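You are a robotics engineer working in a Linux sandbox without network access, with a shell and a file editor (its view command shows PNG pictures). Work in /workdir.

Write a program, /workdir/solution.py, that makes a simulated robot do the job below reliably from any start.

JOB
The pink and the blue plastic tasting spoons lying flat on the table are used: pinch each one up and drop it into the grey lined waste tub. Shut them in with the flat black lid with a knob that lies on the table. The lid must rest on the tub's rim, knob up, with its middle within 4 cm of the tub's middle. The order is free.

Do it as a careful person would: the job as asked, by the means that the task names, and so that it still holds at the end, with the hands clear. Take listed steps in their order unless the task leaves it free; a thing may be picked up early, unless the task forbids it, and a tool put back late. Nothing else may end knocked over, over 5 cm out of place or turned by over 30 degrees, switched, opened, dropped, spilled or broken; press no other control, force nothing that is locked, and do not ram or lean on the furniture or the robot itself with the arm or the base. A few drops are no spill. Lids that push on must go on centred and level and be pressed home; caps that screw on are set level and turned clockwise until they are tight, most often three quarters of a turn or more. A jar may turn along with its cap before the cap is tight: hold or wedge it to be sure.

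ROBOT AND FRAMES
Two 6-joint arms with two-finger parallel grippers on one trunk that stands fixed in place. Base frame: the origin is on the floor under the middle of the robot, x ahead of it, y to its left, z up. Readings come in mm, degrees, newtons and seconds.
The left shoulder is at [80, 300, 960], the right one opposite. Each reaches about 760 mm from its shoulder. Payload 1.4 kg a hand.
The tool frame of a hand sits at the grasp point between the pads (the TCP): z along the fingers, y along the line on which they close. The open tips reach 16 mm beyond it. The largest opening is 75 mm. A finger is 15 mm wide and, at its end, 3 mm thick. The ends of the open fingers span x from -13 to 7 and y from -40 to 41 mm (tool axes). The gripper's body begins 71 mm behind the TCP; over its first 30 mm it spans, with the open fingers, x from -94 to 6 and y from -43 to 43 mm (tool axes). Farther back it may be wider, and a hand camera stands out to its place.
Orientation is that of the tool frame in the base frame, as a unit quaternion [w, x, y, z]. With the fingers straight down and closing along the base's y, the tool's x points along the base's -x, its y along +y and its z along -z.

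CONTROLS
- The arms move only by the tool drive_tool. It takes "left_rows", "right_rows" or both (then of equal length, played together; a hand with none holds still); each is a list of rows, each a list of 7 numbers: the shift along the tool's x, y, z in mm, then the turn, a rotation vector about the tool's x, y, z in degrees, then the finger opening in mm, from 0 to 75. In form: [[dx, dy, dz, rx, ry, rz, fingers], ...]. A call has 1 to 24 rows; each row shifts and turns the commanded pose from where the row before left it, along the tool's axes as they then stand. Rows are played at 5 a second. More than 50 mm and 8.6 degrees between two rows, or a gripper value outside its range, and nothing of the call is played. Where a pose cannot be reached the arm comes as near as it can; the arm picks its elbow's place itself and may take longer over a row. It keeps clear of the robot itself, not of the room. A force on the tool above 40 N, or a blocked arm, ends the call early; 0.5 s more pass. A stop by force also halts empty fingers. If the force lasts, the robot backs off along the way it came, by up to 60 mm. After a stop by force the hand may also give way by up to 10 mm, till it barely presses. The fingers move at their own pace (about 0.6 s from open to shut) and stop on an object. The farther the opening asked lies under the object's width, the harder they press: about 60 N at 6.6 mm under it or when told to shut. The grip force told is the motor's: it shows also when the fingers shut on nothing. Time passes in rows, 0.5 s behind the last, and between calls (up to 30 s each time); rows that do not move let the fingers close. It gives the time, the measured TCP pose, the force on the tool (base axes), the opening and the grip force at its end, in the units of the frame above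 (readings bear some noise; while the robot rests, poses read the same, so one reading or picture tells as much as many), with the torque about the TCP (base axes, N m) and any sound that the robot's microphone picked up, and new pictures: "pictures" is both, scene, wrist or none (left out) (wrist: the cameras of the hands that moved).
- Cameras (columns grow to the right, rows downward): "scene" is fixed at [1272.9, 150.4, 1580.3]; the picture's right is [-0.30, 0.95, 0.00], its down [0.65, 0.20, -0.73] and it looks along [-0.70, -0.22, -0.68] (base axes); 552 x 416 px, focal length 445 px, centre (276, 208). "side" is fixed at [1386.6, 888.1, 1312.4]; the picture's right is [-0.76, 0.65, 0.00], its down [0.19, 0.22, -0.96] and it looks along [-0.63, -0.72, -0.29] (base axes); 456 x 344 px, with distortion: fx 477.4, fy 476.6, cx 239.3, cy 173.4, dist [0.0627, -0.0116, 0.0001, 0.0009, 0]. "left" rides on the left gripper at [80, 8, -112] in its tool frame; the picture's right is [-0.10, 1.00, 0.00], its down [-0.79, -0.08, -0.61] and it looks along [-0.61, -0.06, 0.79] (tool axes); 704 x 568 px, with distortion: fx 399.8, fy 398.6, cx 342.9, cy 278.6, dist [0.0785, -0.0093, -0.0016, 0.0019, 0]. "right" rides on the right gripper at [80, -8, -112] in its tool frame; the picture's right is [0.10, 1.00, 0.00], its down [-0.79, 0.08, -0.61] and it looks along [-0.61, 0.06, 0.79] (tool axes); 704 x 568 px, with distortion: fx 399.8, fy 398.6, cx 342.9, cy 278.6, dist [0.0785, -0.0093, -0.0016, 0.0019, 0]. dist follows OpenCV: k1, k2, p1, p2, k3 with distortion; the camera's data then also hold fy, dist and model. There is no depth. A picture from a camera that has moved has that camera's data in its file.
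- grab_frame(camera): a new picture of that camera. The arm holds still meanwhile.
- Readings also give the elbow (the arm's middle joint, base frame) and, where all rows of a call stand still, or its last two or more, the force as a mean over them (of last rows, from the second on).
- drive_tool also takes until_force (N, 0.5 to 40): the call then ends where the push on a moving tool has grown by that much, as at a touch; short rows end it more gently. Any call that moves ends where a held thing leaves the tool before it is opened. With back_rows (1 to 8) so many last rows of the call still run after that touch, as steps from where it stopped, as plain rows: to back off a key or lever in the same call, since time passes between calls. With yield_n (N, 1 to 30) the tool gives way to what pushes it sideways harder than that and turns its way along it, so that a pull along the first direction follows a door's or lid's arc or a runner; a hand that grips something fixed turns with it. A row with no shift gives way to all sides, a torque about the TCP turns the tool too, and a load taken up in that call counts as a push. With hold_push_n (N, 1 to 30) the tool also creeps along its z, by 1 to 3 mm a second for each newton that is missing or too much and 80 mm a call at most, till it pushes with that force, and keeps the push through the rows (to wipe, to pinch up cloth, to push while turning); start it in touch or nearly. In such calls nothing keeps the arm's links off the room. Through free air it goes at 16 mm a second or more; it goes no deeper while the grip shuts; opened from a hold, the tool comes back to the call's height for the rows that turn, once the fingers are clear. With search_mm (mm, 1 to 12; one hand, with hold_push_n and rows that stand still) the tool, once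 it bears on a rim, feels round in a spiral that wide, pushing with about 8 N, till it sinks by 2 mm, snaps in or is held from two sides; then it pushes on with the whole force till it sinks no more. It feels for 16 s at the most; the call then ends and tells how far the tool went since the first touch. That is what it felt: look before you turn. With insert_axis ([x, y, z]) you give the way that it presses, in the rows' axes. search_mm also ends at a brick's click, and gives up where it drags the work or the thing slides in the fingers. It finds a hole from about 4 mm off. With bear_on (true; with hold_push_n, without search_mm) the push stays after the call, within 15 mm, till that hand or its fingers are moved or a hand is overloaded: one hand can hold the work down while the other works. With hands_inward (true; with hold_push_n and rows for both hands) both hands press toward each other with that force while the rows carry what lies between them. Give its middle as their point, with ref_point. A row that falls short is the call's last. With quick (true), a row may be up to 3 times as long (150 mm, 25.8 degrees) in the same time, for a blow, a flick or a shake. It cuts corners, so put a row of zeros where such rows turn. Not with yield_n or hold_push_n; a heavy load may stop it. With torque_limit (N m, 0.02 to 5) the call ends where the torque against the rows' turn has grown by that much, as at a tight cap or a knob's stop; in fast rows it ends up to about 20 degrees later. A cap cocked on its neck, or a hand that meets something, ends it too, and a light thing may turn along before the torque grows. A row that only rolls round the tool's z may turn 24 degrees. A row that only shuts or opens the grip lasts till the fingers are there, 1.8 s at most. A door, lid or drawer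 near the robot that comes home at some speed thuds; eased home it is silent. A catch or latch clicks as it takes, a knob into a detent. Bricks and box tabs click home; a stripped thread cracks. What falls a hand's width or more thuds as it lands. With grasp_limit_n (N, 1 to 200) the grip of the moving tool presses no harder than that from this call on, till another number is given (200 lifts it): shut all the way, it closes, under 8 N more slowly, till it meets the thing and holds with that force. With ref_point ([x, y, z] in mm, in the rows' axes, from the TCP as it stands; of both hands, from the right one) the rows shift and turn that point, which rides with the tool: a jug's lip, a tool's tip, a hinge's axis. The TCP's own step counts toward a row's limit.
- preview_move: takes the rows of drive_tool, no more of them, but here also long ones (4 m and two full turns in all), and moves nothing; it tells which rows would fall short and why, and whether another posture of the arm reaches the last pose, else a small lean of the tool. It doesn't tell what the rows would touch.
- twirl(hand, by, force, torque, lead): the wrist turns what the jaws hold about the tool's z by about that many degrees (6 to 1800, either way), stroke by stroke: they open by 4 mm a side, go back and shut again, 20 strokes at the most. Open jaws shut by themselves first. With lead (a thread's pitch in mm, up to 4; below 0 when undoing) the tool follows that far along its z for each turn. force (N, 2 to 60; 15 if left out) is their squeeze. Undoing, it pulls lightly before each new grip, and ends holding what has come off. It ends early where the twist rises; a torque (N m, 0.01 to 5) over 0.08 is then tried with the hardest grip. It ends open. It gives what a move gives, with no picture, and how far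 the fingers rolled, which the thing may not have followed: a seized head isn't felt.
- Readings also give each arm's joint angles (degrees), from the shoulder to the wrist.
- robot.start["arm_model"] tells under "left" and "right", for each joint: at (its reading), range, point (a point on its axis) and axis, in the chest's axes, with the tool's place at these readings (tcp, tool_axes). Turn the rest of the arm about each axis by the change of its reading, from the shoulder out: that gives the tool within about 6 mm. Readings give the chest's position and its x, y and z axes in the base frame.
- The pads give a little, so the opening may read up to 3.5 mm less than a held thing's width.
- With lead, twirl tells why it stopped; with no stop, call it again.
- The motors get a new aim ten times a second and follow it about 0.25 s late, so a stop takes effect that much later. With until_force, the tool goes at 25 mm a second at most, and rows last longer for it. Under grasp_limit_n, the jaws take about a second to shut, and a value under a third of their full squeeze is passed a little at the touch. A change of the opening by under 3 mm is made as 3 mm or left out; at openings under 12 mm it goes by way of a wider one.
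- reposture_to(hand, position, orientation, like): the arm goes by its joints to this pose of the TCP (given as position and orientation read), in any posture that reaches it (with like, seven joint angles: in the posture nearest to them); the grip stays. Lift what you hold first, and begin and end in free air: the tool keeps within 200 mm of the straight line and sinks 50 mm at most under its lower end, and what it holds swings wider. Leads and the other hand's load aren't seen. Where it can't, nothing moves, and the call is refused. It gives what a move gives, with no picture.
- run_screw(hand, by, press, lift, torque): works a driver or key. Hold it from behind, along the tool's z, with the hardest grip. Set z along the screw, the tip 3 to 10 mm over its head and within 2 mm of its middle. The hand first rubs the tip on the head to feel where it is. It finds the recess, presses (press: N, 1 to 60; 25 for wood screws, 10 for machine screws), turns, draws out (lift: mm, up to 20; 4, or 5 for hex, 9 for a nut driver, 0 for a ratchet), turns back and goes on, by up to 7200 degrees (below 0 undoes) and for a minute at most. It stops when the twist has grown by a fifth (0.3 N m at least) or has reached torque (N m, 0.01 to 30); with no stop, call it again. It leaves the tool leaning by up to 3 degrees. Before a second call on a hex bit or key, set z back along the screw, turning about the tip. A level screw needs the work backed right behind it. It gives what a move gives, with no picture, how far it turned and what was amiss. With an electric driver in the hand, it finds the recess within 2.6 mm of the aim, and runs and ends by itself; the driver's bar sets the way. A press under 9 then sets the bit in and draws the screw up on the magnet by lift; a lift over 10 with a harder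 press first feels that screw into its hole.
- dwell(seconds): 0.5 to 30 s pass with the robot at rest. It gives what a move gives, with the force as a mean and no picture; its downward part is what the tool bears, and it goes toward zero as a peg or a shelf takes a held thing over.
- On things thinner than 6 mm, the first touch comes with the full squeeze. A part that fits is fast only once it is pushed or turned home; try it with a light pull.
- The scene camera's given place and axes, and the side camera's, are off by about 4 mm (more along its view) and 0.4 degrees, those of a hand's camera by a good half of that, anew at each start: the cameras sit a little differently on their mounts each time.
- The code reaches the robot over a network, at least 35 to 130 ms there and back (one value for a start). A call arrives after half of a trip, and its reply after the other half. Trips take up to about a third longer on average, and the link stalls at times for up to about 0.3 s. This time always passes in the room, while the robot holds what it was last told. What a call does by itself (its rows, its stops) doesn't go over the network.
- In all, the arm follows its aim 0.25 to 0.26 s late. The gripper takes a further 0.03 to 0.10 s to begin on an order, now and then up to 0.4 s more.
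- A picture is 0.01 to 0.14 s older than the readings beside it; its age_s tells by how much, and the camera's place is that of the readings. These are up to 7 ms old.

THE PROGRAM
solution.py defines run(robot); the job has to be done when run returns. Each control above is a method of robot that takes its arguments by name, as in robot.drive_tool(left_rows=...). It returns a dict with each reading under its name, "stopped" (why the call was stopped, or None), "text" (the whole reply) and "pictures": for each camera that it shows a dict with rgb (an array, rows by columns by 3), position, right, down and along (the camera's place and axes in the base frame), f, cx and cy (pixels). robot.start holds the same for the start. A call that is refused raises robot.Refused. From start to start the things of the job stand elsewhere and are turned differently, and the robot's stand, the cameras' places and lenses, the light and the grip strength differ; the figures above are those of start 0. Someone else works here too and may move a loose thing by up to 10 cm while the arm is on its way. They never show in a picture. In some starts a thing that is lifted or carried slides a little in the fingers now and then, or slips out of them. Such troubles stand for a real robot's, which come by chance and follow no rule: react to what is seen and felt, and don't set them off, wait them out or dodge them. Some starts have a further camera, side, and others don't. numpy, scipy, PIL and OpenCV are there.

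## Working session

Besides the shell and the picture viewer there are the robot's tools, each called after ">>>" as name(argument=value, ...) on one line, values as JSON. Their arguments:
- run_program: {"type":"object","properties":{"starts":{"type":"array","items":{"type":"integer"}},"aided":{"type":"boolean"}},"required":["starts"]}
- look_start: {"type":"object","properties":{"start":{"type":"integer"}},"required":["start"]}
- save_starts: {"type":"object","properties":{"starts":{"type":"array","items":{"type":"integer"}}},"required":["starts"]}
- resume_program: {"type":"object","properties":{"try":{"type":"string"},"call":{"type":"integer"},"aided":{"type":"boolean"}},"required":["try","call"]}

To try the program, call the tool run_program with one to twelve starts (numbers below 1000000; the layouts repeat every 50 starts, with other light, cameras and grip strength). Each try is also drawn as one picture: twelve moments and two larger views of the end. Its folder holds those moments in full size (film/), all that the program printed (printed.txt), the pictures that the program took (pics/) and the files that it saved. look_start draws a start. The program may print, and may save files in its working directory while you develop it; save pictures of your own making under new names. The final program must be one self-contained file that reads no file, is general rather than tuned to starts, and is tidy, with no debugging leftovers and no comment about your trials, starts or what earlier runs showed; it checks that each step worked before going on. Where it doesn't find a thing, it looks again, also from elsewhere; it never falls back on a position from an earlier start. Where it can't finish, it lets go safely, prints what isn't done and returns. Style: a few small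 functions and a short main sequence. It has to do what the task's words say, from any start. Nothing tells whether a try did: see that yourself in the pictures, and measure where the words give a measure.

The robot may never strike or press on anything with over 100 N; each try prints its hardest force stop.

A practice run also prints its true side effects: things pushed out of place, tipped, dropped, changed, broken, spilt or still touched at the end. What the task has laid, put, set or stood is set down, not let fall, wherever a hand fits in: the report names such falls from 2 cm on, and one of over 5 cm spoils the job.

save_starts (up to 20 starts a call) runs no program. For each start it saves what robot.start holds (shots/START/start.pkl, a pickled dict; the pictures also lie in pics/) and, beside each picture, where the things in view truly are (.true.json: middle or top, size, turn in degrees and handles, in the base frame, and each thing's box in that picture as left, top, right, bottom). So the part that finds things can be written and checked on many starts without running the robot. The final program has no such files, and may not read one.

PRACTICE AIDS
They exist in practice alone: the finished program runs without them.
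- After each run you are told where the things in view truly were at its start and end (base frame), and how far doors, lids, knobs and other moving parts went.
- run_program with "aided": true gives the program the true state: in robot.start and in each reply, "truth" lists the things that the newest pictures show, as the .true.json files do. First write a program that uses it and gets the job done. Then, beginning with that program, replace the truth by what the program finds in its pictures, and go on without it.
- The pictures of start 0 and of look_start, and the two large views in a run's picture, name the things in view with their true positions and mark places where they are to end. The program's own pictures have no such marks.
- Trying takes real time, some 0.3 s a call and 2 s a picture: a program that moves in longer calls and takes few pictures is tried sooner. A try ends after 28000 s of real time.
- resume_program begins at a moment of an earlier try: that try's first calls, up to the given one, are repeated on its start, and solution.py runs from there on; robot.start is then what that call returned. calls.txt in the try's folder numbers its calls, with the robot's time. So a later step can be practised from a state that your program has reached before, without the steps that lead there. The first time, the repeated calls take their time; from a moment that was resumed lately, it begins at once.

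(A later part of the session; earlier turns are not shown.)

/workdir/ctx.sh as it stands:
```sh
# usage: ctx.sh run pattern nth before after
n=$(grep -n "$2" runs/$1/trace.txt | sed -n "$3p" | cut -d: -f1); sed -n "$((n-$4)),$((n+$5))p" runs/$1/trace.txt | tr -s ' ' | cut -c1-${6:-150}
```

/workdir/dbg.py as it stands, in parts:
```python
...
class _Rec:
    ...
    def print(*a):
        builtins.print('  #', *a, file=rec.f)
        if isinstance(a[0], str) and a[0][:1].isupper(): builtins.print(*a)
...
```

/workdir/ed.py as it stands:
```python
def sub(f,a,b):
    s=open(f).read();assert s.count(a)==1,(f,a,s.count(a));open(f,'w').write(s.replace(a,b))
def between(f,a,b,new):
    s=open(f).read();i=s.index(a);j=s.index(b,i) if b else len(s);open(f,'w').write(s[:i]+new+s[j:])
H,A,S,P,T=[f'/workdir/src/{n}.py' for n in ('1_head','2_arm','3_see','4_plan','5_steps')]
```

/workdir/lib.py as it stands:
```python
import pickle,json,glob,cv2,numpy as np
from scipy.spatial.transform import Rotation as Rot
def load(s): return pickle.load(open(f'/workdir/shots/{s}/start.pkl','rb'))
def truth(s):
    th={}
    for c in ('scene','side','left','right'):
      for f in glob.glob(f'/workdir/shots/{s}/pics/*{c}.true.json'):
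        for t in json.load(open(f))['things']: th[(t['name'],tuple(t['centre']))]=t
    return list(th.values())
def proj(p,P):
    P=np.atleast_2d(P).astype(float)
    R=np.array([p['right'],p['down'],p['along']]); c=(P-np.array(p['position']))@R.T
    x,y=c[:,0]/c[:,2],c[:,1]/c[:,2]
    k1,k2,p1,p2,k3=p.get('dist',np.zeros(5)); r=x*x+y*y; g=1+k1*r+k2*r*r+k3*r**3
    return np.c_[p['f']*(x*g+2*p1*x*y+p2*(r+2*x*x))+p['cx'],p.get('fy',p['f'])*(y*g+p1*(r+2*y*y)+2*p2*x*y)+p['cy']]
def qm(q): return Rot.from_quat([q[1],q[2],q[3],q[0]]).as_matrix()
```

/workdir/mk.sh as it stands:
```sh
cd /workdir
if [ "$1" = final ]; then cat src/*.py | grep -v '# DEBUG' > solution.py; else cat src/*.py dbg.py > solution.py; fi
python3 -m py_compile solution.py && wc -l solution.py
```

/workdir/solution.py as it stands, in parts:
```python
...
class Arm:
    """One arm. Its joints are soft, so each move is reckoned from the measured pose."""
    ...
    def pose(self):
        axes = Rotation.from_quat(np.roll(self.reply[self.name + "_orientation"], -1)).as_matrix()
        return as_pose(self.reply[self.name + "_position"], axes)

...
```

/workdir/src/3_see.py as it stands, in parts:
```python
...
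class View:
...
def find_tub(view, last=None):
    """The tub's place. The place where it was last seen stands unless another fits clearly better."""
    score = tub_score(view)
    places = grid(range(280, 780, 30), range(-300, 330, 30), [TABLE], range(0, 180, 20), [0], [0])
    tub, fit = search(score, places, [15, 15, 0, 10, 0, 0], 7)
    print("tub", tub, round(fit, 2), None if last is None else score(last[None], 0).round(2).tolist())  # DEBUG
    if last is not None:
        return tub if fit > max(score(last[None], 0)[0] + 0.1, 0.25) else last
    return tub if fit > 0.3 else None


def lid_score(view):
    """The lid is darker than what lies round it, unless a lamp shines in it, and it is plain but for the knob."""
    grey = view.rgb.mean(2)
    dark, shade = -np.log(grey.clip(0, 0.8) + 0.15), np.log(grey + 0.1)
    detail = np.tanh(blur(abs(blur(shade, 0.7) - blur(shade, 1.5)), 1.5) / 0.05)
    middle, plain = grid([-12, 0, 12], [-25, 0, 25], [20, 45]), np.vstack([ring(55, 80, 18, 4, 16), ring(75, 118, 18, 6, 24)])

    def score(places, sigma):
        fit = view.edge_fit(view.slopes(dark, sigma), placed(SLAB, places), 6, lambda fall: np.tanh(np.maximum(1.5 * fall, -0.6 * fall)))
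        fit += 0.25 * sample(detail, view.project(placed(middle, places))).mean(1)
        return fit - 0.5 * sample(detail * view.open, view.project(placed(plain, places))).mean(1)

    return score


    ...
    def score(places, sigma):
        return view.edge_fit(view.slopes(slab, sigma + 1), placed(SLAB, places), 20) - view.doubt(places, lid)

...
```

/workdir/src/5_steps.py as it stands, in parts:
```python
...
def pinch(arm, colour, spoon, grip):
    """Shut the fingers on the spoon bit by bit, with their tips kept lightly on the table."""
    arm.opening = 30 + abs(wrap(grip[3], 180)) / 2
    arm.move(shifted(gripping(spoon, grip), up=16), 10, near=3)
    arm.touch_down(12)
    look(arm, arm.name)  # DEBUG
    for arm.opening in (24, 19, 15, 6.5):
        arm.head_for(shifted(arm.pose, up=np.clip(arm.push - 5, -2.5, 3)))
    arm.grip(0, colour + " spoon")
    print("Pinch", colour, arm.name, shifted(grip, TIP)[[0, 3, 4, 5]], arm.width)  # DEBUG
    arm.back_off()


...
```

>>> run_program(starts=[25,54,61,67,75,78,126,55,58,64,56,62], aided=true)

```text
start 25: the program ran to its end; ended at 299 s after 193 calls; force stops 0; side effects: none; picture: runs/019_start25/film.png
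truly, at the start (base frame, mm): tasting spoon middle [308.0, 194.0, 752.0], turned -51.0 degrees; lined waste tub middle [584.0, -46.0, 810.0], turned 45.0 degrees; tasting spoon middle [540.0, 241.0, 752.0], turned -149.0 degrees; chocolate hopper lid middle [740.0, -346.0, 774.0], turned 52.0 degrees; blue striped paper cup middle [329.0, 315.0, 786.0], turned 105.0 degrees; pink striped paper cup middle [258.0, 385.0, 786.0], turned 55.0 degrees; tasting spoon middle [397.0, 461.0, 752.0], turned -40.0 degrees; paper cup middle [187.0, 456.0, 786.0], turned 5.0 degrees; green striped paper cup middle [265.0, 534.0, 786.0], turned -155.0 degrees; paper cup middle [120.0, 530.0, 786.0], turned -45.0 degrees; small white ice cream cup middle [753.0, 378.0, 804.0], turned -100.0 degrees; paper cup middle [198.0, 608.0, 786.0], turned 155.0 degrees; serving tray middle [357.0, 711.0, 758.0], turned -43.0 degrees
truly, at the end (base frame, mm): tasting spoon middle [630.0, -59.0, 756.0], turned 38.0 degrees; lined waste tub middle [584.0, -46.0, 810.0], turned 45.0 degrees; tasting spoon middle [525.0, -44.0, 756.0], turned 53.0 degrees; chocolate hopper lid middle [586.0, -52.0, 884.0], turned 155.0 degrees; green striped paper cup middle [265.0, 534.0, 786.0], turned -155.0 degrees; paper cup middle [198.0, 608.0, 786.0], turned 155.0 degrees; paper cup middle [187.0, 456.0, 786.0], turned 5.0 degrees; pink striped paper cup middle [258.0, 385.0, 786.0], turned 55.0 degrees; tasting spoon middle [397.0, 461.0, 752.0], turned -40.0 degrees; paper cup middle [120.0, 530.0, 786.0], turned -45.0 degrees; serving tray middle [357.0, 711.0, 758.0], turned -43.0 degrees; blue striped paper cup middle [329.0, 315.0, 786.0], turned 105.0 degrees; sponge middle [481.0, 877.0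, 766.0]
truly, parts that move: kitchen scale tare button slides from 0 (shut) to 2 (open) mm: -0 at the start, -0 to -0 on the way, -0 at the end
Pinch pink left [-10.   0.   0.   4.] 7.6
Pinch blue left [-10. 180.   0.   8.] 7.3
Trouble: the blue spoon is not in the left hand
Pinch blue left [  6. 194.  -3.   0.] 5.9
Carry right 4 [-90.  -0.  52.] 0
Knob right 31.7 [-0.4 -0.7  0.1] 0.92
Carry right 1 [-90.  -0.  40.] 0
Knob right 31.7 [1.9 0.4 2.3] 0.75
Done: both spoons are in the tub and the lid is on it.
calls 194

start 54: the program ran to its end; ended at 262 s after 159 calls; force stops 0; side effects: none; picture: runs/019_start54/film.png
truly, at the start (base frame, mm): tasting spoon middle [202.0, 171.0, 752.0], turned 24.0 degrees; lined waste tub middle [533.0, 109.0, 810.0], turned 45.0 degrees; tasting spoon middle [438.0, 204.0, 752.0], turned 32.0 degrees; chocolate hopper lid middle [660.0, -233.0, 774.0], turned -67.0 degrees; blue striped paper cup middle [258.0, 385.0, 786.0], turned 105.0 degrees; tasting spoon middle [327.0, 532.0, 752.0], turned -40.0 degrees; pink striped paper cup middle [187.0, 456.0, 786.0], turned 55.0 degrees; small white ice cream cup middle [682.0, 449.0, 804.0], turned -100.0 degrees; paper cup middle [117.0, 527.0, 786.0], turned 5.0 degrees; green striped paper cup middle [194.0, 605.0, 786.0], turned -155.0 degrees
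truly, at the end (base frame, mm): tasting spoon middle [554.0, 136.0, 771.0], turned -24.0 degrees; lined waste tub middle [533.0, 109.0, 810.0], turned 45.0 degrees; chocolate hopper lid middle [540.0, 115.0, 884.0], turned -44.0 degrees; tasting spoon middle [327.0, 532.0, 752.0], turned -40.0 degrees; green striped paper cup middle [194.0, 605.0, 786.0], turned -155.0 degrees; pink striped paper cup middle [187.0, 456.0, 786.0], turned 55.0 degrees; blue striped paper cup middle [258.0, 385.0, 786.0], turned 105.0 degrees; paper cup middle [117.0, 527.0, 786.0], turned 5.0 degrees; paper cup middle [127.0, 679.0, 786.0], turned 155.0 degrees; serving tray middle [286.0, 781.0, 758.0], turned -43.0 degrees; paper cup middle [49.0, 601.0, 786.0], turned -45.0 degrees; small white ice cream cup middle [682.0, 449.0, 804.0], turned -100.0 degrees; sponge middle [410.0, 948.0, 766.0]
truly, parts that move: kitchen scale tare button slides from 0 (shut) to 2 (open) mm: -0 at the start, -0 to -0 on the way, -0 at the end
Pinch pink left [-10.   0.   0. -24.] 7.3
Trouble: the pink spoon is not in the left hand
Pinch pink left [  6.   7.   3. -16.] 5.5
Pinch blue left [-42.  21.  -6.   0.] 8.5
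Carry right 3 [90.  0. 48.] 0
Knob right 31.8 [-0.1  1.6  1.5] 0.86
Done: both spoons are in the tub and the lid is on it.
calls 160

start 61: the program ran to its end; ended at 266 s after 162 calls; force stops 0; side effects: none; picture: runs/019_start61/film.png
truly, at the start (base frame, mm): tasting spoon middle [313.0, -2.0, 752.0], turned 124.0 degrees; lined waste tub middle [540.0, 65.0, 810.0], turned 45.0 degrees; tasting spoon middle [543.0, 282.0, 752.0], turned -50.0 degrees; chocolate hopper lid middle [672.0, -203.0, 774.0], turned 43.0 degrees; blue striped paper cup middle [293.0, 350.0, 786.0], turned 105.0 degrees; tasting spoon middle [362.0, 496.0, 752.0], turned -40.0 degrees; pink striped paper cup middle [223.0, 421.0, 786.0], turned 55.0 degrees; paper cup middle [152.0, 491.0, 786.0], turned 5.0 degrees; green striped paper cup middle [230.0, 569.0, 786.0], turned -155.0 degrees; small white ice cream cup middle [718.0, 414.0, 804.0], turned -100.0 degrees; paper cup middle [85.0, 566.0, 786.0], turned -45.0 degrees; paper cup middle [163.0, 643.0, 786.0], turned 155.0 degrees
truly, at the end (base frame, mm): tasting spoon middle [576.0, 46.0, 756.0], turned -159.0 degrees; lined waste tub middle [540.0, 65.0, 810.0], turned 45.0 degrees; tasting spoon middle [536.0, 12.0, 756.0], turned 23.0 degrees; chocolate hopper lid middle [551.0, 66.0, 884.0], turned 133.0 degrees; green striped paper cup middle [230.0, 569.0, 786.0], turned -155.0 degrees; tasting spoon middle [362.0, 496.0, 752.0], turned -40.0 degrees; paper cup middle [163.0, 643.0, 786.0], turned 155.0 degrees; pink striped paper cup middle [223.0, 421.0, 786.0], turned 55.0 degrees; paper cup middle [152.0, 491.0, 786.0], turned 5.0 degrees; serving tray middle [322.0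, 746.0, 758.0], turned -43.0 degrees; paper cup middle [85.0, 566.0, 786.0], turned -45.0 degrees; blue striped paper cup middle [293.0, 350.0, 786.0], turned 105.0 degrees; sponge middle [445.0, 912.0, 766.0]
Trouble: the pink spoon is not where it was seen
Pinch pink left [-10. 180.   0.   4.] 7.4
Pinch blue left [-10.   0.   0.  24.] 6.5
Drag [15.  3.] [-63.    7.3  33.8 -36.7  -0.   24. ] [-40. -40.]
Carry right 1 [-90.  -0.  36.] 0
Knob right 31.7 [-0.3 -0.6  0.2] 0.84
Done: both spoons are in the tub and the lid is on it.
calls 163

start 67: the program ran to its end; ended at 262 s after 164 calls; force stops 0; side effects: none; picture: runs/019_start67/film.png
truly, at the start (base frame, mm): tasting spoon middle [432.0, 77.0, 752.0], turned 104.0 degrees; lined waste tub middle [564.0, -25.0, 810.0], turned 45.0 degrees; tasting spoon middle [481.0, 283.0, 752.0], turned 84.0 degrees; chocolate hopper lid middle [754.0, -339.0, 774.0], turned -19.0 degrees; blue striped paper cup middle [329.0, 315.0, 786.0], turned 105.0 degrees; pink striped paper cup middle [258.0, 385.0, 786.0], turned 55.0 degrees; tasting spoon middle [397.0, 461.0, 752.0], turned -40.0 degrees; paper cup middle [187.0, 456.0, 786.0], turned 5.0 degrees; green striped paper cup middle [265.0, 534.0, 786.0], turned -155.0 degrees; paper cup middle [120.0, 530.0, 786.0], turned -45.0 degrees; small white ice cream cup middle [753.0, 378.0, 804.0], turned -100.0 degrees; paper cup middle [198.0, 608.0, 786.0], turned 155.0 degrees; serving tray middle [357.0, 711.0, 758.0], turned -43.0 degrees
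truly, at the end (base frame, mm): tasting spoon middle [540.0, -41.0, 756.0], turned 173.0 degrees; lined waste tub middle [565.0, -25.0, 810.0], turned 45.0 degrees; tasting spoon middle [614.0, -51.0, 756.0], turned -141.0 degrees; chocolate hopper lid middle [560.0, -28.0, 884.0], turned -53.0 degrees; green striped paper cup middle [265.0, 534.0, 786.0], turned -155.0 degrees; paper cup middle [198.0, 608.0, 786.0], turned 155.0 degrees; paper cup middle [187.0, 456.0, 786.0], turned 5.0 degrees; tasting spoon middle [397.0, 461.0, 752.0], turned -40.0 degrees; pink striped paper cup middle [258.0, 385.0, 786.0], turned 55.0 degrees; paper cup middle [120.0, 530.0, 786.0], turned -45.0 degrees; serving tray middle [357.0, 711.0, 758.0], turned -43.0 degrees; blue striped paper cup middle [329.0, 315.0, 786.0], turned 105.0 degrees; sponge middle [481.0, 877.0, 766.0]
Pinch pink left [  6. 187.   0.  32.] 5.2
Pinch blue left [-10. 180.   0.   4.] 6.7
Carry right 12 [ 0.  0. 52.] 15
Knob right 60.3 [-1.7 -3.   3.7] 0.75
Carry right 1 [90.  0. 40.] 0
Knob right 31.6 [1.8 0.1 4.6] 0.66
Done: both spoons are in the tub and the lid is on it.
calls 165

start 75: the program ran to its end; ended at 619 s after 390 calls; force stops 0; side effects: none; picture: runs/019_start75/film.png
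truly, at the start (base frame, mm): tasting spoon middle [308.0, 194.0, 752.0], turned -51.0 degrees; lined waste tub middle [584.0, -46.0, 810.0], turned 45.0 degrees; tasting spoon middle [540.0, 241.0, 752.0], turned -149.0 degrees; chocolate hopper lid middle [740.0, -346.0, 774.0], turned 52.0 degrees; blue striped paper cup middle [329.0, 315.0, 786.0], turned 105.0 degrees; pink striped paper cup middle [258.0, 385.0, 786.0], turned 55.0 degrees; tasting spoon middle [397.0, 461.0, 752.0], turned -40.0 degrees; paper cup middle [187.0, 456.0, 786.0], turned 5.0 degrees; green striped paper cup middle [265.0, 534.0, 786.0], turned -155.0 degrees; small white ice cream cup middle [753.0, 378.0, 804.0], turned -100.0 degrees; paper cup middle [120.0, 530.0, 786.0], turned -45.0 degrees; paper cup middle [198.0, 608.0, 786.0], turned 155.0 degrees; serving tray middle [357.0, 711.0, 758.0], turned -43.0 degrees
truly, at the end (base frame, mm): tasting spoon middle [565.0, -77.0, 756.0], turned 8.0 degrees; lined waste tub middle [585.0, -46.0, 810.0], turned 45.0 degrees; tasting spoon middle [611.0, -57.0, 757.0], turned -177.0 degrees; chocolate hopper lid middle [584.0, -48.0, 884.0], turned 140.0 degrees; green striped paper cup middle [265.0, 534.0, 786.0], turned -155.0 degrees; paper cup middle [198.0, 608.0, 786.0], turned 155.0 degrees; paper cup middle [187.0, 456.0, 786.0], turned 5.0 degrees; pink striped paper cup middle [258.0, 385.0, 786.0], turned 55.0 degrees; tasting spoon middle [397.0, 461.0, 752.0], turned -40.0 degrees; paper cup middle [120.0, 530.0, 786.0], turned -45.0 degrees; serving tray middle [357.0, 711.0, 758.0], turned -43.0 degrees; blue striped paper cup middle [329.0, 315.0, 786.0], turned 105.0 degrees; sponge middle [481.0, 877.0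, 766.0]
truly, parts that move: kitchen scale tare button slides from 0 (shut) to 2 (open) mm: -0 at the start, -0 to -0 on the way, -0 at the end
Pinch pink left [-10.   0.   0.   4.] 7.1
Pinch blue left [-10. 180.   0.   8.] 6.8
Carry right 4 [-90.  -0.  52.] 0
Knob right 32.0 [ 1.9 -1.   3.7] 0.87
Carry right 1 [-90.  -0.  36.] 0
Knob right 31.6 [ 1.   1.7 -0.2] 0.83
Carry right 1 [-90.  -0.  40.] 0
Knob right 31.6 [3.8 0.7 0.8] 0.65
Carry right 1 [-90.  -0.  44.] 0
Knob right 32.0 [ 1.  -0.5  0.4] 0.71
Carry right 1 [-90.  -0.  40.] 0
Knob right 31.6 [-2.  -1.2  3.5] 0.72
Carry right 1 [-90.  -0.  44.] 0
Knob right 31.6 [2.1 1.2 1.4] 0.79
Carry right 1 [-90.  -0.  44.] 0
Knob right 31.6 [ 1.4 -0.   1. ] 0.8
Carry right 1 [-90.  -0.  44.] 0
Knob right 32.0 [-0.6  1.1  3.6] 0.77
Done: both spoons are in the tub and the lid is on it.
calls 391

start 78: the program ran to its end; ended at 260 s after 165 calls; force stops 0; side effects: none; picture: runs/019_start78/film.png
truly, at the start (base frame, mm): tasting spoon middle [302.0, 54.0, 752.0], turned 117.0 degrees; lined waste tub middle [578.0, 111.0, 810.0], turned 45.0 degrees; tasting spoon middle [466.0, 369.0, 752.0], turned -76.0 degrees; chocolate hopper lid middle [696.0, -197.0, 774.0], turned 32.0 degrees; blue striped paper cup middle [293.0, 421.0, 786.0], turned 105.0 degrees; pink striped paper cup middle [223.0, 491.0, 786.0], turned 55.0 degrees; tasting spoon middle [362.0, 567.0, 752.0], turned -40.0 degrees; small white ice cream cup middle [718.0, 484.0, 804.0], turned -100.0 degrees
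truly, at the end (base frame, mm): lined waste tub middle [578.0, 111.0, 810.0], turned 45.0 degrees; tasting spoon middle [562.0, 113.0, 756.0], turned 142.0 degrees; chocolate hopper lid middle [587.0, 113.0, 884.0], turned 135.0 degrees; green striped paper cup middle [230.0, 640.0, 786.0], turned -155.0 degrees; pink striped paper cup middle [223.0, 491.0, 786.0], turned 55.0 degrees; tasting spoon middle [362.0, 567.0, 752.0], turned -40.0 degrees; blue striped paper cup middle [293.0, 421.0, 786.0], turned 105.0 degrees; small white ice cream cup middle [718.0, 484.0, 804.0], turned -100.0 degrees
truly, parts that move: kitchen scale tare button slides from 0 (shut) to 2 (open) mm: -0 at the start, -0 to -0 on the way, -0 at the end
Pinch pink left [-10. 180.   0.   4.] 7.0
Pinch blue left [-10. 180.   0.   4.] 6.5
Drag [17.  6.] [-73.4  36.5  33.8 -23.8  -0.   24. ] [-60. -20.]
Carry right 3 [-90.  -0.  48.] 0
Knob right 31.6 [-0.3 -0.8  2. ] 0.76
Done: both spoons are in the tub and the lid is on it.
calls 166

start 126: the program ran to its end; ended at 196 s after 129 calls; force stops 0; side effects: none; picture: runs/019_start126/film.png
truly, at the start (base frame, mm): tasting spoon middle [482.0, 296.0, 752.0], turned -54.0 degrees; lined waste tub middle [483.0, 100.0, 810.0], turned 0.0 degrees; tasting spoon middle [596.0, 343.0, 752.0], turned -26.0 degrees; chocolate hopper lid middle [536.0, -239.0, 774.0], turned -169.0 degrees; sundae bowl middle [440.0, -570.0, 773.0], turned -90.0 degrees; blue striped paper cup middle [655.0, 440.0, 786.0], turned 60.0 degrees; data lead plug middle [728.0, -265.0, 753.0], turned -165.0 degrees; pink striped paper cup middle [655.0, 540.0, 786.0], turned 10.0 degrees; data lead plug middle [756.0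, -452.0, 753.0], turned -140.0 degrees; sundae bowl middle [440.0, -705.0, 773.0], turned -90.0 degrees; paper cup middle [655.0, 640.0, 786.0], turned -40.0 degrees; kitchen scale middle [700.0, -590.0, 759.0], turned -90.0 degrees
truly, at the end (base frame, mm): tasting spoon middle [468.0, 112.0, 765.0], turned -7.0 degrees; lined waste tub middle [483.0, 100.0, 810.0], turned 0.0 degrees; tasting spoon middle [441.0, 113.0, 765.0], turned -9.0 degrees; chocolate hopper lid middle [488.0, 106.0, 884.0], turned -90.0 degrees; sundae bowl middle [440.0, -570.0, 773.0], turned -90.0 degrees; sundae bowl middle [440.0, -705.0, 773.0], turned -90.0 degrees; pink striped paper cup middle [655.0, 540.0, 786.0], turned 10.0 degrees; paper cup middle [655.0, 640.0, 786.0], turned -40.0 degrees; blue striped paper cup middle [655.0, 440.0, 786.0], turned 60.0 degrees; measuring jug middle [470.0, -910.0, 822.0], turned -70.0 degrees; dial middle [630.0, -770.0, 798.0], turned to 0.0 degrees (shut 0.0, open 355.0); kitchen timer middle [630.0, -770.0, 767.0], turned -90.0 degrees; kitchen scale middle [700.0, -590.0, 759.0], turned -90.0 degrees; paper cup middle [660.0, 740.0, 786.0], turned -90.0 degrees
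truly, parts that move: kitchen scale tare button slides from 0 (shut) to 2 (open) mm: -0 at the start, -0 to -0 on the way, -0 at the end; dial turns from 0 (shut) to 355 (open) degrees: 0 at the start, 0 to 0 on the way, 0 at the end
Pinch pink left [-10.   0.   0.  16.] 6.8
Pinch blue left [-10.   0.   0.  16.] 7.6
Carry right 3 [90.  0. 44.] 0
Knob right 32.0 [-1.1 -2.   1. ] 0.82
Done: both spoons are in the tub and the lid is on it.
calls 130

start 55: the program ran to its end; ended at 262 s after 167 calls; force stops 0; side effects: none; picture: runs/019_start55/film.png
truly, at the start (base frame, mm): tasting spoon middle [403.0, 147.0, 752.0], turned 150.0 degrees; lined waste tub middle [497.0, 10.0, 810.0], turned 45.0 degrees; tasting spoon middle [493.0, 239.0, 752.0], turned 77.0 degrees; chocolate hopper lid middle [680.0, -245.0, 774.0], turned 122.0 degrees; blue striped paper cup middle [293.0, 350.0, 786.0], turned 105.0 degrees; tasting spoon middle [362.0, 496.0, 752.0], turned -40.0 degrees; pink striped paper cup middle [223.0, 421.0, 786.0], turned 55.0 degrees; paper cup middle [152.0, 491.0, 786.0], turned 5.0 degrees; green striped paper cup middle [230.0, 569.0, 786.0], turned -155.0 degrees; small white ice cream cup middle [718.0, 414.0, 804.0], turned -100.0 degrees; paper cup middle [85.0, 566.0, 786.0], turned -45.0 degrees; paper cup middle [163.0, 643.0, 786.0], turned 155.0 degrees
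truly, at the end (base frame, mm): tasting spoon middle [505.0, 1.0, 756.0], turned 158.0 degrees; lined waste tub middle [497.0, 10.0, 810.0], turned 45.0 degrees; tasting spoon middle [524.0, -13.0, 760.0], turned 36.0 degrees; chocolate hopper lid middle [488.0, 2.0, 883.0], turned 129.0 degrees; green striped paper cup middle [230.0, 569.0, 786.0], turned -155.0 degrees; tasting spoon middle [362.0, 496.0, 752.0], turned -40.0 degrees; pink striped paper cup middle [223.0, 421.0, 786.0], turned 55.0 degrees; paper cup middle [152.0, 491.0, 786.0], turned 5.0 degrees; paper cup middle [163.0, 643.0, 786.0], turned 155.0 degrees; blue striped paper cup middle [293.0, 350.0, 786.0], turned 105.0 degrees; serving tray middle [322.0, 746.0, 758.0], turned -43.0 degrees; paper cup middle [85.0, 566.0, 786.0], turned -45.0 degrees
Pinch pink left [  6. 180.   0.  36.] 5.6
Pinch blue left [-10.   0.   0.  -8.] 6.4
Carry right 1 [-90.  -0.  36.] 0
Knob right 31.6 [2.9 0.6 2.6] 0.89
Carry right 0 [-90.  -0.  24.] 0
Knob right 31.6 [1.8 6.  5.6] 0.77
Done: both spoons are in the tub and the lid is on it.
calls 168

start 58: the program ran to its end; ended at 177 s after 114 calls; force stops 0; side effects: none; picture: runs/019_start58/film.png
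truly, at the start (base frame, mm): tasting spoon middle [236.0, 210.0, 752.0], turned -59.0 degrees; lined waste tub middle [492.0, -16.0, 810.0], turned 45.0 degrees; tasting spoon middle [398.0, 339.0, 752.0], turned 5.0 degrees; chocolate hopper lid middle [704.0, -262.0, 774.0], turned 106.0 degrees; blue striped paper cup middle [258.0, 385.0, 786.0], turned 105.0 degrees; tasting spoon middle [327.0, 532.0, 752.0], turned -40.0 degrees; pink striped paper cup middle [187.0, 456.0, 786.0], turned 55.0 degrees; small white ice cream cup middle [682.0, 449.0, 804.0], turned -100.0 degrees; green striped paper cup middle [194.0, 605.0, 786.0], turned -155.0 degrees
truly, at the end (base frame, mm): tasting spoon middle [453.0, -52.0, 756.0], turned -53.0 degrees; lined waste tub middle [492.0, -16.0, 810.0], turned 45.0 degrees; tasting spoon middle [447.0, -44.0, 760.0], turned 3.0 degrees; chocolate hopper lid middle [484.0, -17.0, 884.0], turned 135.0 degrees; tasting spoon middle [327.0, 532.0, 752.0], turned -40.0 degrees; green striped paper cup middle [194.0, 605.0, 786.0], turned -155.0 degrees; pink striped paper cup middle [187.0, 456.0, 786.0], turned 55.0 degrees; blue striped paper cup middle [258.0, 385.0, 786.0], turned 105.0 degrees; paper cup middle [127.0, 679.0, 786.0], turned 155.0 degrees; serving tray middle [286.0, 781.0, 758.0], turned -43.0 degrees; small white ice cream cup middle [682.0, 449.0, 804.0], turned -100.0 degrees
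truly, parts that move: kitchen scale tare button slides from 0 (shut) to 2 (open) mm: -0 at the start, -0 to -0 on the way, -0 at the end
Pinch pink left [-10.   0.   0. -12.] 6.8
Pinch blue left [-10.   0.   0.   4.] 6.1
Carry right 1 [-90.  -0.  40.] 0
Knob right 31.6 [1.4 2.1 0.9] 0.79
Done: both spoons are in the tub and the lid is on it.
calls 115

start 64: the program ran to its end; ended at 288 s after 184 calls; force stops 0; side effects: none; picture: runs/019_start64/film.png
truly, at the start (base frame, mm): tasting spoon middle [413.0, 102.0, 752.0], turned 112.0 degrees; lined waste tub middle [530.0, -22.0, 810.0], turned 45.0 degrees; tasting spoon middle [357.0, 219.0, 752.0], turned 38.0 degrees; chocolate hopper lid middle [767.0, -235.0, 774.0], turned -100.0 degrees; blue striped paper cup middle [329.0, 385.0, 786.0], turned 105.0 degrees; pink striped paper cup middle [258.0, 456.0, 786.0], turned 55.0 degrees; tasting spoon middle [397.0, 532.0, 752.0], turned -40.0 degrees; paper cup middle [187.0, 527.0, 786.0], turned 5.0 degrees; green striped paper cup middle [265.0, 605.0, 786.0], turned -155.0 degrees; small white ice cream cup middle [753.0, 449.0, 804.0], turned -100.0 degrees; paper cup middle [120.0, 601.0, 786.0], turned -45.0 degrees
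truly, at the end (base frame, mm): tasting spoon middle [505.0, -42.0, 756.0], turned 125.0 degrees; lined waste tub middle [530.0, -22.0, 810.0], turned 45.0 degrees; tasting spoon middle [559.0, -38.0, 759.0], turned 22.0 degrees; chocolate hopper lid middle [535.0, -22.0, 884.0], turned -44.0 degrees; green striped paper cup middle [265.0, 605.0, 786.0], turned -155.0 degrees; pink striped paper cup middle [258.0, 456.0, 786.0], turned 55.0 degrees; paper cup middle [187.0, 527.0, 786.0], turned 5.0 degrees; tasting spoon middle [397.0, 532.0, 752.0], turned -40.0 degrees; blue striped paper cup middle [329.0, 385.0, 786.0], turned 105.0 degrees; paper cup middle [120.0, 601.0, 786.0], turned -45.0 degrees
truly, parts that move: kitchen scale tare button slides from 0 (shut) to 2 (open) mm: -0 at the start, -0 to -0 on the way, -0 at the end
Trouble: the pink spoon is not where it was seen
Pinch pink right [-10.   7.  -3. -20.] 6.0
Pinch blue left [-10.   0.   0.   4.] 6.4
Drag [inf  5.] [  12.3  -82.7   32.2 -253.4    0.    40. ] [-80. -40.]
Carry right 2 [90.  0. 44.] 0
Knob right 31.5 [ 3.8 -1.   4.2] 0.77
Done: both spoons are in the tub and the lid is on it.
calls 185

start 56: the program ran to its end; ended at 248 s after 146 calls; force stops 0; side effects: none; picture: runs/019_start56/film.png
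truly, at the start (base frame, mm): tasting spoon middle [284.0, -5.0, 752.0], turned -71.0 degrees; lined waste tub middle [485.0, 76.0, 810.0], turned 45.0 degrees; tasting spoon middle [428.0, 248.0, 752.0], turned -35.0 degrees; chocolate hopper lid middle [620.0, -269.0, 774.0], turned -137.0 degrees; blue striped paper cup middle [293.0, 350.0, 786.0], turned 105.0 degrees; tasting spoon middle [362.0, 496.0, 752.0], turned -40.0 degrees; pink striped paper cup middle [223.0, 421.0, 786.0], turned 55.0 degrees; paper cup middle [152.0, 491.0, 786.0], turned 5.0 degrees; green striped paper cup middle [230.0, 569.0, 786.0], turned -155.0 degrees; small white ice cream cup middle [718.0, 414.0, 804.0], turned -100.0 degrees; paper cup middle [85.0, 566.0, 786.0], turned -45.0 degrees; paper cup middle [163.0, 643.0, 786.0], turned 155.0 degrees
truly, at the end (base frame, mm): lined waste tub middle [485.0, 76.0, 810.0], turned 45.0 degrees; tasting spoon middle [475.0, 58.0, 759.0], turned 5.0 degrees; chocolate hopper lid middle [485.0, 78.0, 884.0], turned -44.0 degrees; green striped paper cup middle [230.0, 569.0, 786.0], turned -155.0 degrees; tasting spoon middle [362.0, 496.0, 752.0], turned -40.0 degrees; pink striped paper cup middle [223.0, 421.0, 786.0], turned 55.0 degrees; paper cup middle [152.0, 491.0, 786.0], turned 5.0 degrees; paper cup middle [163.0, 643.0, 786.0], turned 155.0 degrees; blue striped paper cup middle [293.0, 350.0, 786.0], turned 105.0 degrees; serving tray middle [322.0, 746.0, 758.0], turned -43.0 degrees; paper cup middle [85.0, 566.0, 786.0], turned -45.0 degrees; sponge middle [445.0, 912.0, 766.0]
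Trouble: the pink spoon is not where it was seen
Pinch pink left [-10.   7.   0. -12.] 6.3
Pinch blue left [-42. -14.   0.   8.] 8.7
Carry right 1 [90.  0. 36.] 0
Knob right 31.9 [ 2.4 -0.1  0.3] 0.81
Done: both spoons are in the tub and the lid is on it.
calls 147

start 62: the program ran to its end; ended at 376 s after 230 calls; force stops 0; side effects: none; picture: runs/019_start62/film.png
truly, at the start (base frame, mm): tasting spoon middle [345.0, 156.0, 752.0], turned -177.0 degrees; lined waste tub middle [615.0, 120.0, 810.0], turned 45.0 degrees; tasting spoon middle [447.0, 285.0, 752.0], turned 123.0 degrees; chocolate hopper lid middle [774.0, -187.0, 774.0], turned -126.0 degrees; blue striped paper cup middle [329.0, 385.0, 786.0], turned 105.0 degrees; pink striped paper cup middle [258.0, 456.0, 786.0], turned 55.0 degrees; tasting spoon middle [397.0, 532.0, 752.0], turned -40.0 degrees; paper cup middle [187.0, 527.0, 786.0], turned 5.0 degrees; small white ice cream cup middle [753.0, 449.0, 804.0], turned -100.0 degrees; paper cup middle [120.0, 601.0, 786.0], turned -45.0 degrees; paper cup middle [198.0, 679.0, 786.0], turned 155.0 degrees
truly, at the end (base frame, mm): tasting spoon middle [598.0, 100.0, 756.0], turned -3.0 degrees; lined waste tub middle [615.0, 120.0, 810.0], turned 45.0 degrees; tasting spoon middle [653.0, 155.0, 771.0], turned -179.0 degrees; chocolate hopper lid middle [611.0, 108.0, 883.0], turned -49.0 degrees; green striped paper cup middle [265.0, 605.0, 786.0], turned -155.0 degrees; pink striped paper cup middle [258.0, 456.0, 786.0], turned 55.0 degrees; paper cup middle [187.0, 527.0, 786.0], turned 5.0 degrees; tasting spoon middle [397.0, 532.0, 752.0], turned -40.0 degrees; blue striped paper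 cup middle [329.0, 385.0, 786.0], turned 105.0 degrees; paper cup middle [198.0, 679.0, 786.0], turned 155.0 degrees; paper cup middle [120.0, 601.0, 786.0], turned -45.0 degrees; serving tray middle [357.0, 781.0, 758.0], turned -43.0 degrees
Pinch pink left [-10. 180.   0.   4.] 7.8
Pinch blue left [-10. 180.   0.   4.] 7.0
Drag [inf 13.] [  55.7  -60.5   32.2 -224.     0.    40. ] [-100.  -20.]
Drag [inf 12.] [  54.   -49.3   33.2 -227.1    0.    32. ] [-60.   0.]
Drag [11. 11.] [  42.6  -37.7   33.8 -225.6    0.    24. ] [-20. -20.]
Carry right 9 [90.  0. 52.] 0
Knob right 31.8 [-0.7 -1.3 -0.8] 0.96
Done: both spoons are in the tub and the lid is on it.
calls 231
```

```bash
cd /workdir && for r in 25 75 55; do echo == $r; n=$(grep -n "# Carry" runs/019_start$r/trace.txt | head -1 | cut -d: -f1); tail -n +$((n-7)) runs/019_start$r/trace.txt | grep -A0 -E "TRUE r lid|# tub|# lid.* 859|# held|Carry" | grep -v '^--' | sed 's/grab_frame scene//; s/ 0\. *0\. *\]/]/' | tr -s ' ' | cut -c1-75 | head -30; done; sh ctx.sh 019_start25 Trouble 1 8 4 130; sh ctx.sh 019_start54 Trouble 1 8 4 130
```

```text
== 25
 # tub [582.5 -54.4 750. 43.4 ] 0.68 [0.68]
 # lid [ 570. -180.4 859. 202.9 ] 0.16 [10.2 7.2]
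 # Carry right 4 [-90. -0. 52.] 0
137 TRUE r lid [584.0, -56.0, 933.0] 132.0 2;
 # tub [ 595.8 -110.8 750. -26.2 ] 0.12 [0.1]
 # held [2.3 4.9 0. 1.4]
155 TRUE r lid [591.0, -46.0, 884.0] 134.0 3;
 # tub [583.3 -55.3 750. 64.4 ] 0.31 [0.09]
 # lid [593.1 -47.4 859. 134. ] 0.84 [12.7 4.6]
 # Carry right 1 [-90. -0. 40.] 0
 # lid [592.1 -46.1 859. 133.3 ] 0.6 [12.8 7. ]
 # lid [590.8 -46.3 859. 133.9 ] 0.56 [12.4 7. ]
177 TRUE r lid [582.0, -51.0, 934.0] 154.0 2;
 # tub [527.4 -54.4 750. 126. ] 0.12 [0.09]
 # held [ 1.9 -1.3 0. 1. ]
192 TRUE r lid [586.0, -52.0, 884.0] 155.0 3;
 # tub [589.1 -55.3 750. 80.6 ] 0.23 [0.11]
 # lid [588.5 -53.3 859. 154.4 ] 0.89 [15.1 5.5]
== 75
 # tub [582.8 -46.4 750. 41.7 ] 0.58 [0.58]
 # lid [ 606.9 -121.7 859. 142.6 ] 0.13 [9.6 7.6]
 # Carry right 4 [-90. -0. 52.] 0
103 TRUE r lid [582.0, -53.0, 909.0] 131.0 2;
 # tub [585.3 -61.4 750. 34.3 ] 0.12 [0.1]
 # held [-0.6 11.1 0. 1.9 ]
120 TRUE r lid [591.0, -41.0, 884.0] 132.0 3;
 # tub [573. -46.3 750. 60.7 ] 0.25 [0.14]
 # lid [593.7 -39.6 859. 131.8 ] 0.89 [14.1 4.3]
 # Carry right 1 [-90. -0. 36.] 0
 # lid [592.4 -38.7 859. 131.6 ] 0.63 [14. 6.1]
 # lid [592.3 -38.7 859. 131.6 ] 0.58 [13.7 8.4]
143 TRUE spoon [611.0, -57.0, 757.0] -178.0 6; TRUE r lid [572.0, -48.0, 93
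 # tub [583. -54.6 750. 40. ] 0.13 [0.11]
 # held [-0.8 2.4 0. 0.3 ]
157 TRUE r lid [571.0, -48.0, 883.0] 150.0 3;
 # tub [578.2 9.3 750. 55.6 ] 0.29 [0.12]
 # lid [573.3 -47. 859. 150. ] 0.91 [15.2 5.5]
 # Carry right 1 [-90. -0. 40.] 0
 # lid [572.6 -47.8 859. 150. ] 0.59 [19.2 9.3]
 # lid [573.5 -46.9 859. 150. ] 0.5 [13.1 7.2]
177 TRUE r lid [571.0, 6.0, 938.0] 146.0 2;
 # tub [581.4 -49.6 750. 41.7 ] 0.33 [-0.0]
 # held [2.7 2.1 0. 0.5]
193 TRUE r lid [578.0, -50.0, 884.0] 146.0 3;
 # tub [588.5 1.9 750. 55.6 ] 0.34 [0.14]
 # lid [581.3 -49.2 859. 146. ] 0.92 [14.3 5.6]
 # Carry right 1 [-90. -0. 44.] 0
 # lid [579.8 -49.4 859. 146.2 ] 0.63 [14.7 11.4]
 # lid [580.6 -49.6 859. 145.8 ] 0.57 [10.8 6.2]
== 55
 # tub [488.9 6.9 750. 43.1 ] 0.63 [0.62]
 # lid [396.1 13.6 859. 90.1 ] 0.22 [12.6 10.8]
 # Carry right 1 [-90. -0. 36.] 0
108 TRUE r lid [491.0, 4.0, 930.0] 135.0 3;
 # tub [492.2 6. 750. 45.3 ] 0.26 [0.25]
 # held [-9.9 8.4 0. 1.1 ]
125 TRUE r lid [490.0, 33.0, 885.0] 134.0 3;
 # tub [479.6 -2.7 750. 39.5 ] 0.34 [0.2]
 # lid [484.8 28. 859. 135.8 ] 0.65 [14.8 7.2]
 # Carry right 0 [-90. -0. 24.] 0
 # lid [485. 28.4 859. 135.8 ] 0.59 [13.3 7.2]
 # lid [478.4 30.9 859. 134.6 ] 0.6 [13. 6.]
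151 TRUE spoon [505.0, 1.0, 756.0] 158.0 0; TRUE spoon [524.0, -13.0, 760.0
 # tub [490.7 5.5 750. 44. ] 0.31 [0.23]
 # held [ 4.9 -3.1 0. 1.5 ]
166 TRUE r lid [488.0, 2.0, 883.0] 129.0 3;
 # tub [464.1 -32.9 750. 4.4 ] 0.25 [0.19]
 # lid [477.7 -0.8 859. 130.4 ] 0.69 [13.4 6.3]
59 t=94 l n=3 [550. 247.1 766.7 34.2 -1.6 4.7] w=7.3 g=8 F=[-1.0, 0.3, 4.5] 
60 t=100 l n=3 [550. 247.1 766.7 34.2 -1.6 4.7] w=7.3 g=8 F=[-2.3, 0.7, 5.9] 
 # Pinch blue left [-10. 180. 0. 8.] 7.3
61 t=101 l n=3 [550. 247.2 767.1 34.2 -1.6 4.7] w=7.3 g=8 F=[1.3, 0.3, 2.9] 
62 t=102 l n=3 [550.2 247.1 767.4 34.2 -1.6 4.7] w=7.3 g=8 F=[-0.4, -0.5, 0.6] 
63 t=103 l n=3 [546. 247.2 768.2 34.2 -1. 3.9] w=7.3 g=8 F=[-4.1, 0.0, -0.5] 
64 t=104 l n=3 [544.3 247.2 771.8 34.2 -0.7 3.4] w=7.3 g=8 F=[-1.6, -0.5, -0.6] 
65 t=106 l n=8 [542.1 246.6 820.1 34.3 -0.2 2.9] w=0.0 g=42 F=[-1.6, 0.6, -2.5] ['stopped in row 8 (left hand): the held thing lef
 # Trouble: the blue spoon is not in the left hand
66 t=108 l n=3 [541.1 246.9 824.7 34.3 -0.1 2.6] w=0.0 g=42 F=[-5.5, 0.5, -0.6] 
67 t=110 l n=8 [519.8 247.9 871.8 34.3 -0.1 2.5] w=0.0 g=42 F=[8.3, 0.3, 0.7] 
68 t=112 l n=7 [422.6 254.4 963.8 34.2 -0.2 2.8] w=0.0 g=42 F=[5.6, 0.2, 0.9] 
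69 t=115 l n=13 [307.7 557.3 960.3 46.4 0.2 9.3] w=0.0 g=42 F=[1.9, 1.3, 0.5] 
25 t=39 l n=3 [193.7 162.7 770.6 19.3 -0.1 -20.6] w=14.8 g=0 F=[-0.9, 0.1, 5.0] 
26 t=41 l n=3 [195. 161.5 770.4 19.5 -0.3 -20.5] w=7.3 g=10 F=[-0.2, 0.1, 4.9] 
27 t=47 l n=3 [195. 161.5 770.4 19.5 -0.3 -20.5] w=7.3 g=10 F=[0.9, -0.3, 5.7] 
 # Pinch pink left [-10. 0. 0. -24.] 7.3
28 t=48 l n=3 [194.5 163.8 771.4 19.2 0.4 -20.1] w=7.2 g=10 F=[2.8, -2.4, -3.3] 
29 t=49 l n=3 [193.3 166.9 775.3 19.1 1.2 -19.9] w=7.2 g=10 F=[1.7, 1.1, -4.4] 
30 t=51 l n=8 [201.1 169.8 824.9 19. 1.6 -19.8] w=7.2 g=9 F=[-2.3, -1.1, -1.3] 
31 t=54 l n=7 [192.6 174.6 959.3 18.7 1.7 -19.9] w=0.0 g=46 F=[0.3, 0.0, -1.6] ['stopped in row 7 (left hand): the held thing left
 # Trouble: the pink spoon is not in the left hand
32 t=58 l n=16 [310.3 557.5 960.8 46. 0.4 10. ] w=0.0 g=46 F=[-1.8, -2.4, -0.7] 
33 grab_frame scene TRUE spoon [197.0, 140.0, 752.0] 40.0 0;
 # tub [544.6 131.6 750. 44.9 0. 0. ] 0.79 [0.78]
34 grab_frame scene
```

```bash
cd /workdir && for f in runs/01[489]_*/trace.txt; do grep -B2 "# Pinch" $f | grep -oE "t=[0-9]+|w=[0-9.]+ g=[0-9]+" | tr '\n' ' '; echo; done | sed 's/[twg]=//g' | awk '{for(i=1;i<NF;i+=6) printf "%s/%s>%s/%s(%d)  ",$(i+1),$(i+2),$(i+4),$(i+5),$(i+3)-$i; if(NR%3==0) print ""}'; echo; sh ctx.sh 019_start55 "# held" 1 5 16 130
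```

```text
7.3/6>7.3/6(6)  6.6/38>6.6/38(1)  7.2/4>6.5/55(1)  7.2/7>7.2/6(6)  7.5/4>6.2/50(2)  7.5/4>6.5/50(1)  
7.0/8>7.0/8(6)  7.5/7>7.5/6(6)  7.5/6>7.5/6(6)  6.7/38>6.7/38(1)  7.7/9>7.7/9(6)  
7.3/5>6.5/56(2)  8.2/36>8.2/36(1)  7.5/1>6.5/38(1)  8.5/32>8.5/33(1)  7.4/43>7.4/42(1)  7.4/11>7.4/11(6)  
7.6/6>7.6/6(6)  7.4/6>7.4/7(6)  7.0/5>6.2/58(2)  7.4/9>7.4/9(6)  10.8/0>6.7/42(2)  7.4/10>7.4/9(6)  
7.2/8>7.2/8(6)  7.5/7>7.5/7(6)  7.1/5>6.1/60(2)  8.2/41>8.2/42(1)  6.8/38>6.8/38(1)  7.6/6>7.6/6(5)  
7.6/7>7.6/6(6)  7.3/8>7.3/8(6)  7.3/1>5.9/57(2)  7.3/10>7.3/10(6)  7.0/2>5.5/60(1)  8.5/37>8.5/36(1)  6.6/4>5.6/53(1)  6.8/38>6.4/53(2)  
7.3/4>6.3/53(1)  8.7/13>8.7/13(6)  6.8/6>6.8/6(6)  7.1/6>6.1/55(1)  7.4/7>7.4/7(6)  7.7/1>6.5/52(1)  
7.8/12>7.8/12(6)  7.0/39>7.0/40(1)  6.9/4>6.0/60(1)  7.1/6>6.4/60(1)  7.0/0>5.2/55(1)  6.7/40>6.7/41(1)  
7.1/8>7.1/8(6)  6.8/41>6.8/41(2)  7.0/8>7.0/7(6)  7.6/6>6.5/60(2)  
106 t=169 r n=9 [ 630.9 -261.9 937.8 29.8 1.6 35.5] w=31.6 g=52 F=[-1.8, 1.1, -4.9] 
107 t=173 r n=17 [491.7 -10.8 947.9 42.1 0. 35.6] w=31.6 g=53 F=[0.0, -1.9, -3.5] 
108 grab_frame scene TRUE r lid [491.0, 4.0, 930.0] 135.0 3;
 # lid [496.2 -5. 911.3 133.6 0. 0. ] 0.59 [14. 10.6]
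 # tub [492.2 6. 750. 45.3 0. 0. ] 0.26 [0.25]
 # held [-9.9 8.4 0. 1.1 0. 0. ]
109 t=175 r n=4 [489.7 -5.2 937.1 42.5 1. 36.4] w=31.6 g=53 F=[1.1, 0.2, -1.8] 
110 t=176 r n=3 [489.5 -2.8 934.3 42.1 1.5 36.4] w=31.6 g=53 F=[-4.3, -3.9, -3.2] 
111 t=178 r n=5 [489.7 -2.1 913.1 42. 1.6 36. ] w=31.6 g=53 F=[-1.6, -2.1, -1.1] 
112 t=179 r n=5 [493.3 1. 906.7 42.2 1.6 37.2] w=31.6 g=53 F=[1.8, 1.4, 0.9] 
113 t=181 r n=4 [494.5 2.5 905.1 42.2 1.5 37.7] w=31.6 g=53 F=[-0.6, -1.1, 0.8] 
114 t=182 r n=4 [496.3 4.1 903.5 42.4 1.6 38.4] w=31.6 g=53 F=[0.6, -0.7, 1.3] 
115 t=184 r n=4 [497.9 5.8 901.4 42.5 1.6 39.3] w=31.6 g=53 F=[0.3, 0.2, 1.7] 
116 t=185 r n=4 [498.1 6.7 901. 42.5 1.6 39.5] w=31.6 g=53 F=[2.0, 0.4, 3.4] 
117 t=187 r n=4 [498.2 6.9 900.2 42.7 1.9 39.7] w=31.6 g=53 F=[2.0, 0.5, 6.4] 
118 t=188 r n=3 [501.3 8.2 900.2 42.5 1.6 40.6] w=75.0 g=0 F=[-0.4, -1.0, 3.6] 
119 t=189 r n=3 [501.4 8. 900.5 42.5 1.6 40.6] w=75.0 g=0 F=[-3.2, -2.6, 1.3] 
120 t=190 r n=3 [496.8 6.2 900.3 42.6 1.9 39.1] w=75.0 g=0 F=[-8.5, -6.4, -1.1] 
121 t=192 r n=3 [494.8 5.6 902.5 42.5 2.1 38.4] w=75.0 g=0 F=[-5.3, -3.5, -2.9] 
122 t=193 r n=3 [494.5 5.5 906.7 42.5 2.2 38. ] w=75.0 g=0 F=[-2.8, -2.5, -1.8] 
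123 t=195 r n=7 [479.4 -8. 945.8 42.3 2.2 37.1] w=75.0 g=0 F=[-0.3, 0.2, -3.1] 
124 t=200 r n=22 [ 316.7 -559.4 959.1 -45.2 1.2 10.4] w=75.0 g=0 F=[4.1, -3.0, 0.9] 
```

```bash
cd /workdir && cat > e11.py <<'EOF'
from ed import *
sub(T,'(24, 19, 15, 6.5)','(24, 19, 15, 7, 15)')
sub(T,'"""Shut the fingers on the spoon bit by bit, with their tips kept lightly on the table."""','"""With the tips kept lightly on the table, nudge the handle into line and then shut on it."""')
between(S,'    if last is not None:','def lid_score','''    if last is None:
        return tub if fit > 0.3 else None
    return tub if fit - score(last[None], 0)[0] > (0.1 if fit > 0.48 else 0.33) else last


''')
EOF
python3 e11.py; sh mk.sh; sed -n '/^def find_tub/,/^def lid_score/p' src/3_see.py; grep -h "# tub" runs/01[489]_*/trace.txt | grep None | awk '{print $(NF-1)}' | sort -n | head -5 | tr '\n' ' '; for f in runs/01[489]_*/trace.txt; do grep "# tub" $f | tail -1 | awk '{printf "%s%s ", $(NF-1),$NF}'; done
```

```text
949 solution.py
def find_tub(view, last=None):
    """The tub's place. The place where it was last seen stands unless another fits clearly better."""
    score = tub_score(view)
    places = grid(range(280, 780, 30), range(-300, 330, 30), [TABLE], range(0, 180, 20), [0], [0])
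    tub, fit = search(score, places, [15, 15, 0, 10, 0, 0], 7)
    print("tub", tub, round(fit, 2), None if last is None else score(last[None], 0).round(2).tolist())  # DEBUG
    if last is None:
        return tub if fit > 0.3 else None
    return tub if fit - score(last[None], 0)[0] > (0.1 if fit > 0.48 else 0.33) else last


def lid_score(view):
0.5 0.53 0.53 0.54 0.55 0.35[0.33] 0.19[0.13] 0.38[0.27] 0.64[0.63] 0.2[0.15] 0.24[0.2] 0.25[0.21] 0.37[0.3] 0.26[0.22] 0.3[0.27] 0.31[0.23] 0.4[0.39] 0.26[0.23] 0.3[0.24] 0.26[0.25] 0.23[0.11] 0.37[0.37] 0.25[0.19] 0.3[0.26] 0.19[0.02] 0.24[0.18] 0.42[0.36] 0.35[0.27] 0.34[0.19] 0.27[0.12] 0.26[0.17] 
```

```bash
cd /workdir && python3 - <<'EOF'
from tl import *
M={27:('lid',.1),5:('lid',.5),6:('lid',.95),1:('spoon',.5),8:('spoon',.55),16:('lid',.62)}
K={tuple(int(v) for v in [t for t in truth(s) if 'tub' in t['name'] and 'size' in t][0]['centre'][:2]):m for s,m in M.items()}
open('x3.py','w').write(f'''
MODES={K}
_run0=run
def run(robot):
    robot.start["pictures"].pop("side")
    tub=[t for t in robot.start["truth"] if "tub" in t["name"] and "size" in t][0]
    what,share=MODES[tuple(int(v) for v in tub["centre"][:2])];state=[];old=Arm.drive
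    def drive(self,rows):
        rows=np.array(rows)
        if self.holding and what in self.holding and self.holding not in state and self.pose[2]>915 and len(rows)>7:
            state.append(self.holding);old(self,rows[:max(1,round(len(rows)*share))]);self.opening=70;old(self,np.zeros((5,6)));self.opening=0
            print("Slip at",self.pose[:3]);return old(self,np.zeros((5,6)))
        old(self,rows)
    Arm.drive=drive
    _run0(robot)
''')
EOF
cat src/*.py x3.py dbg.py > solution.py
```

```text
(no output)
```

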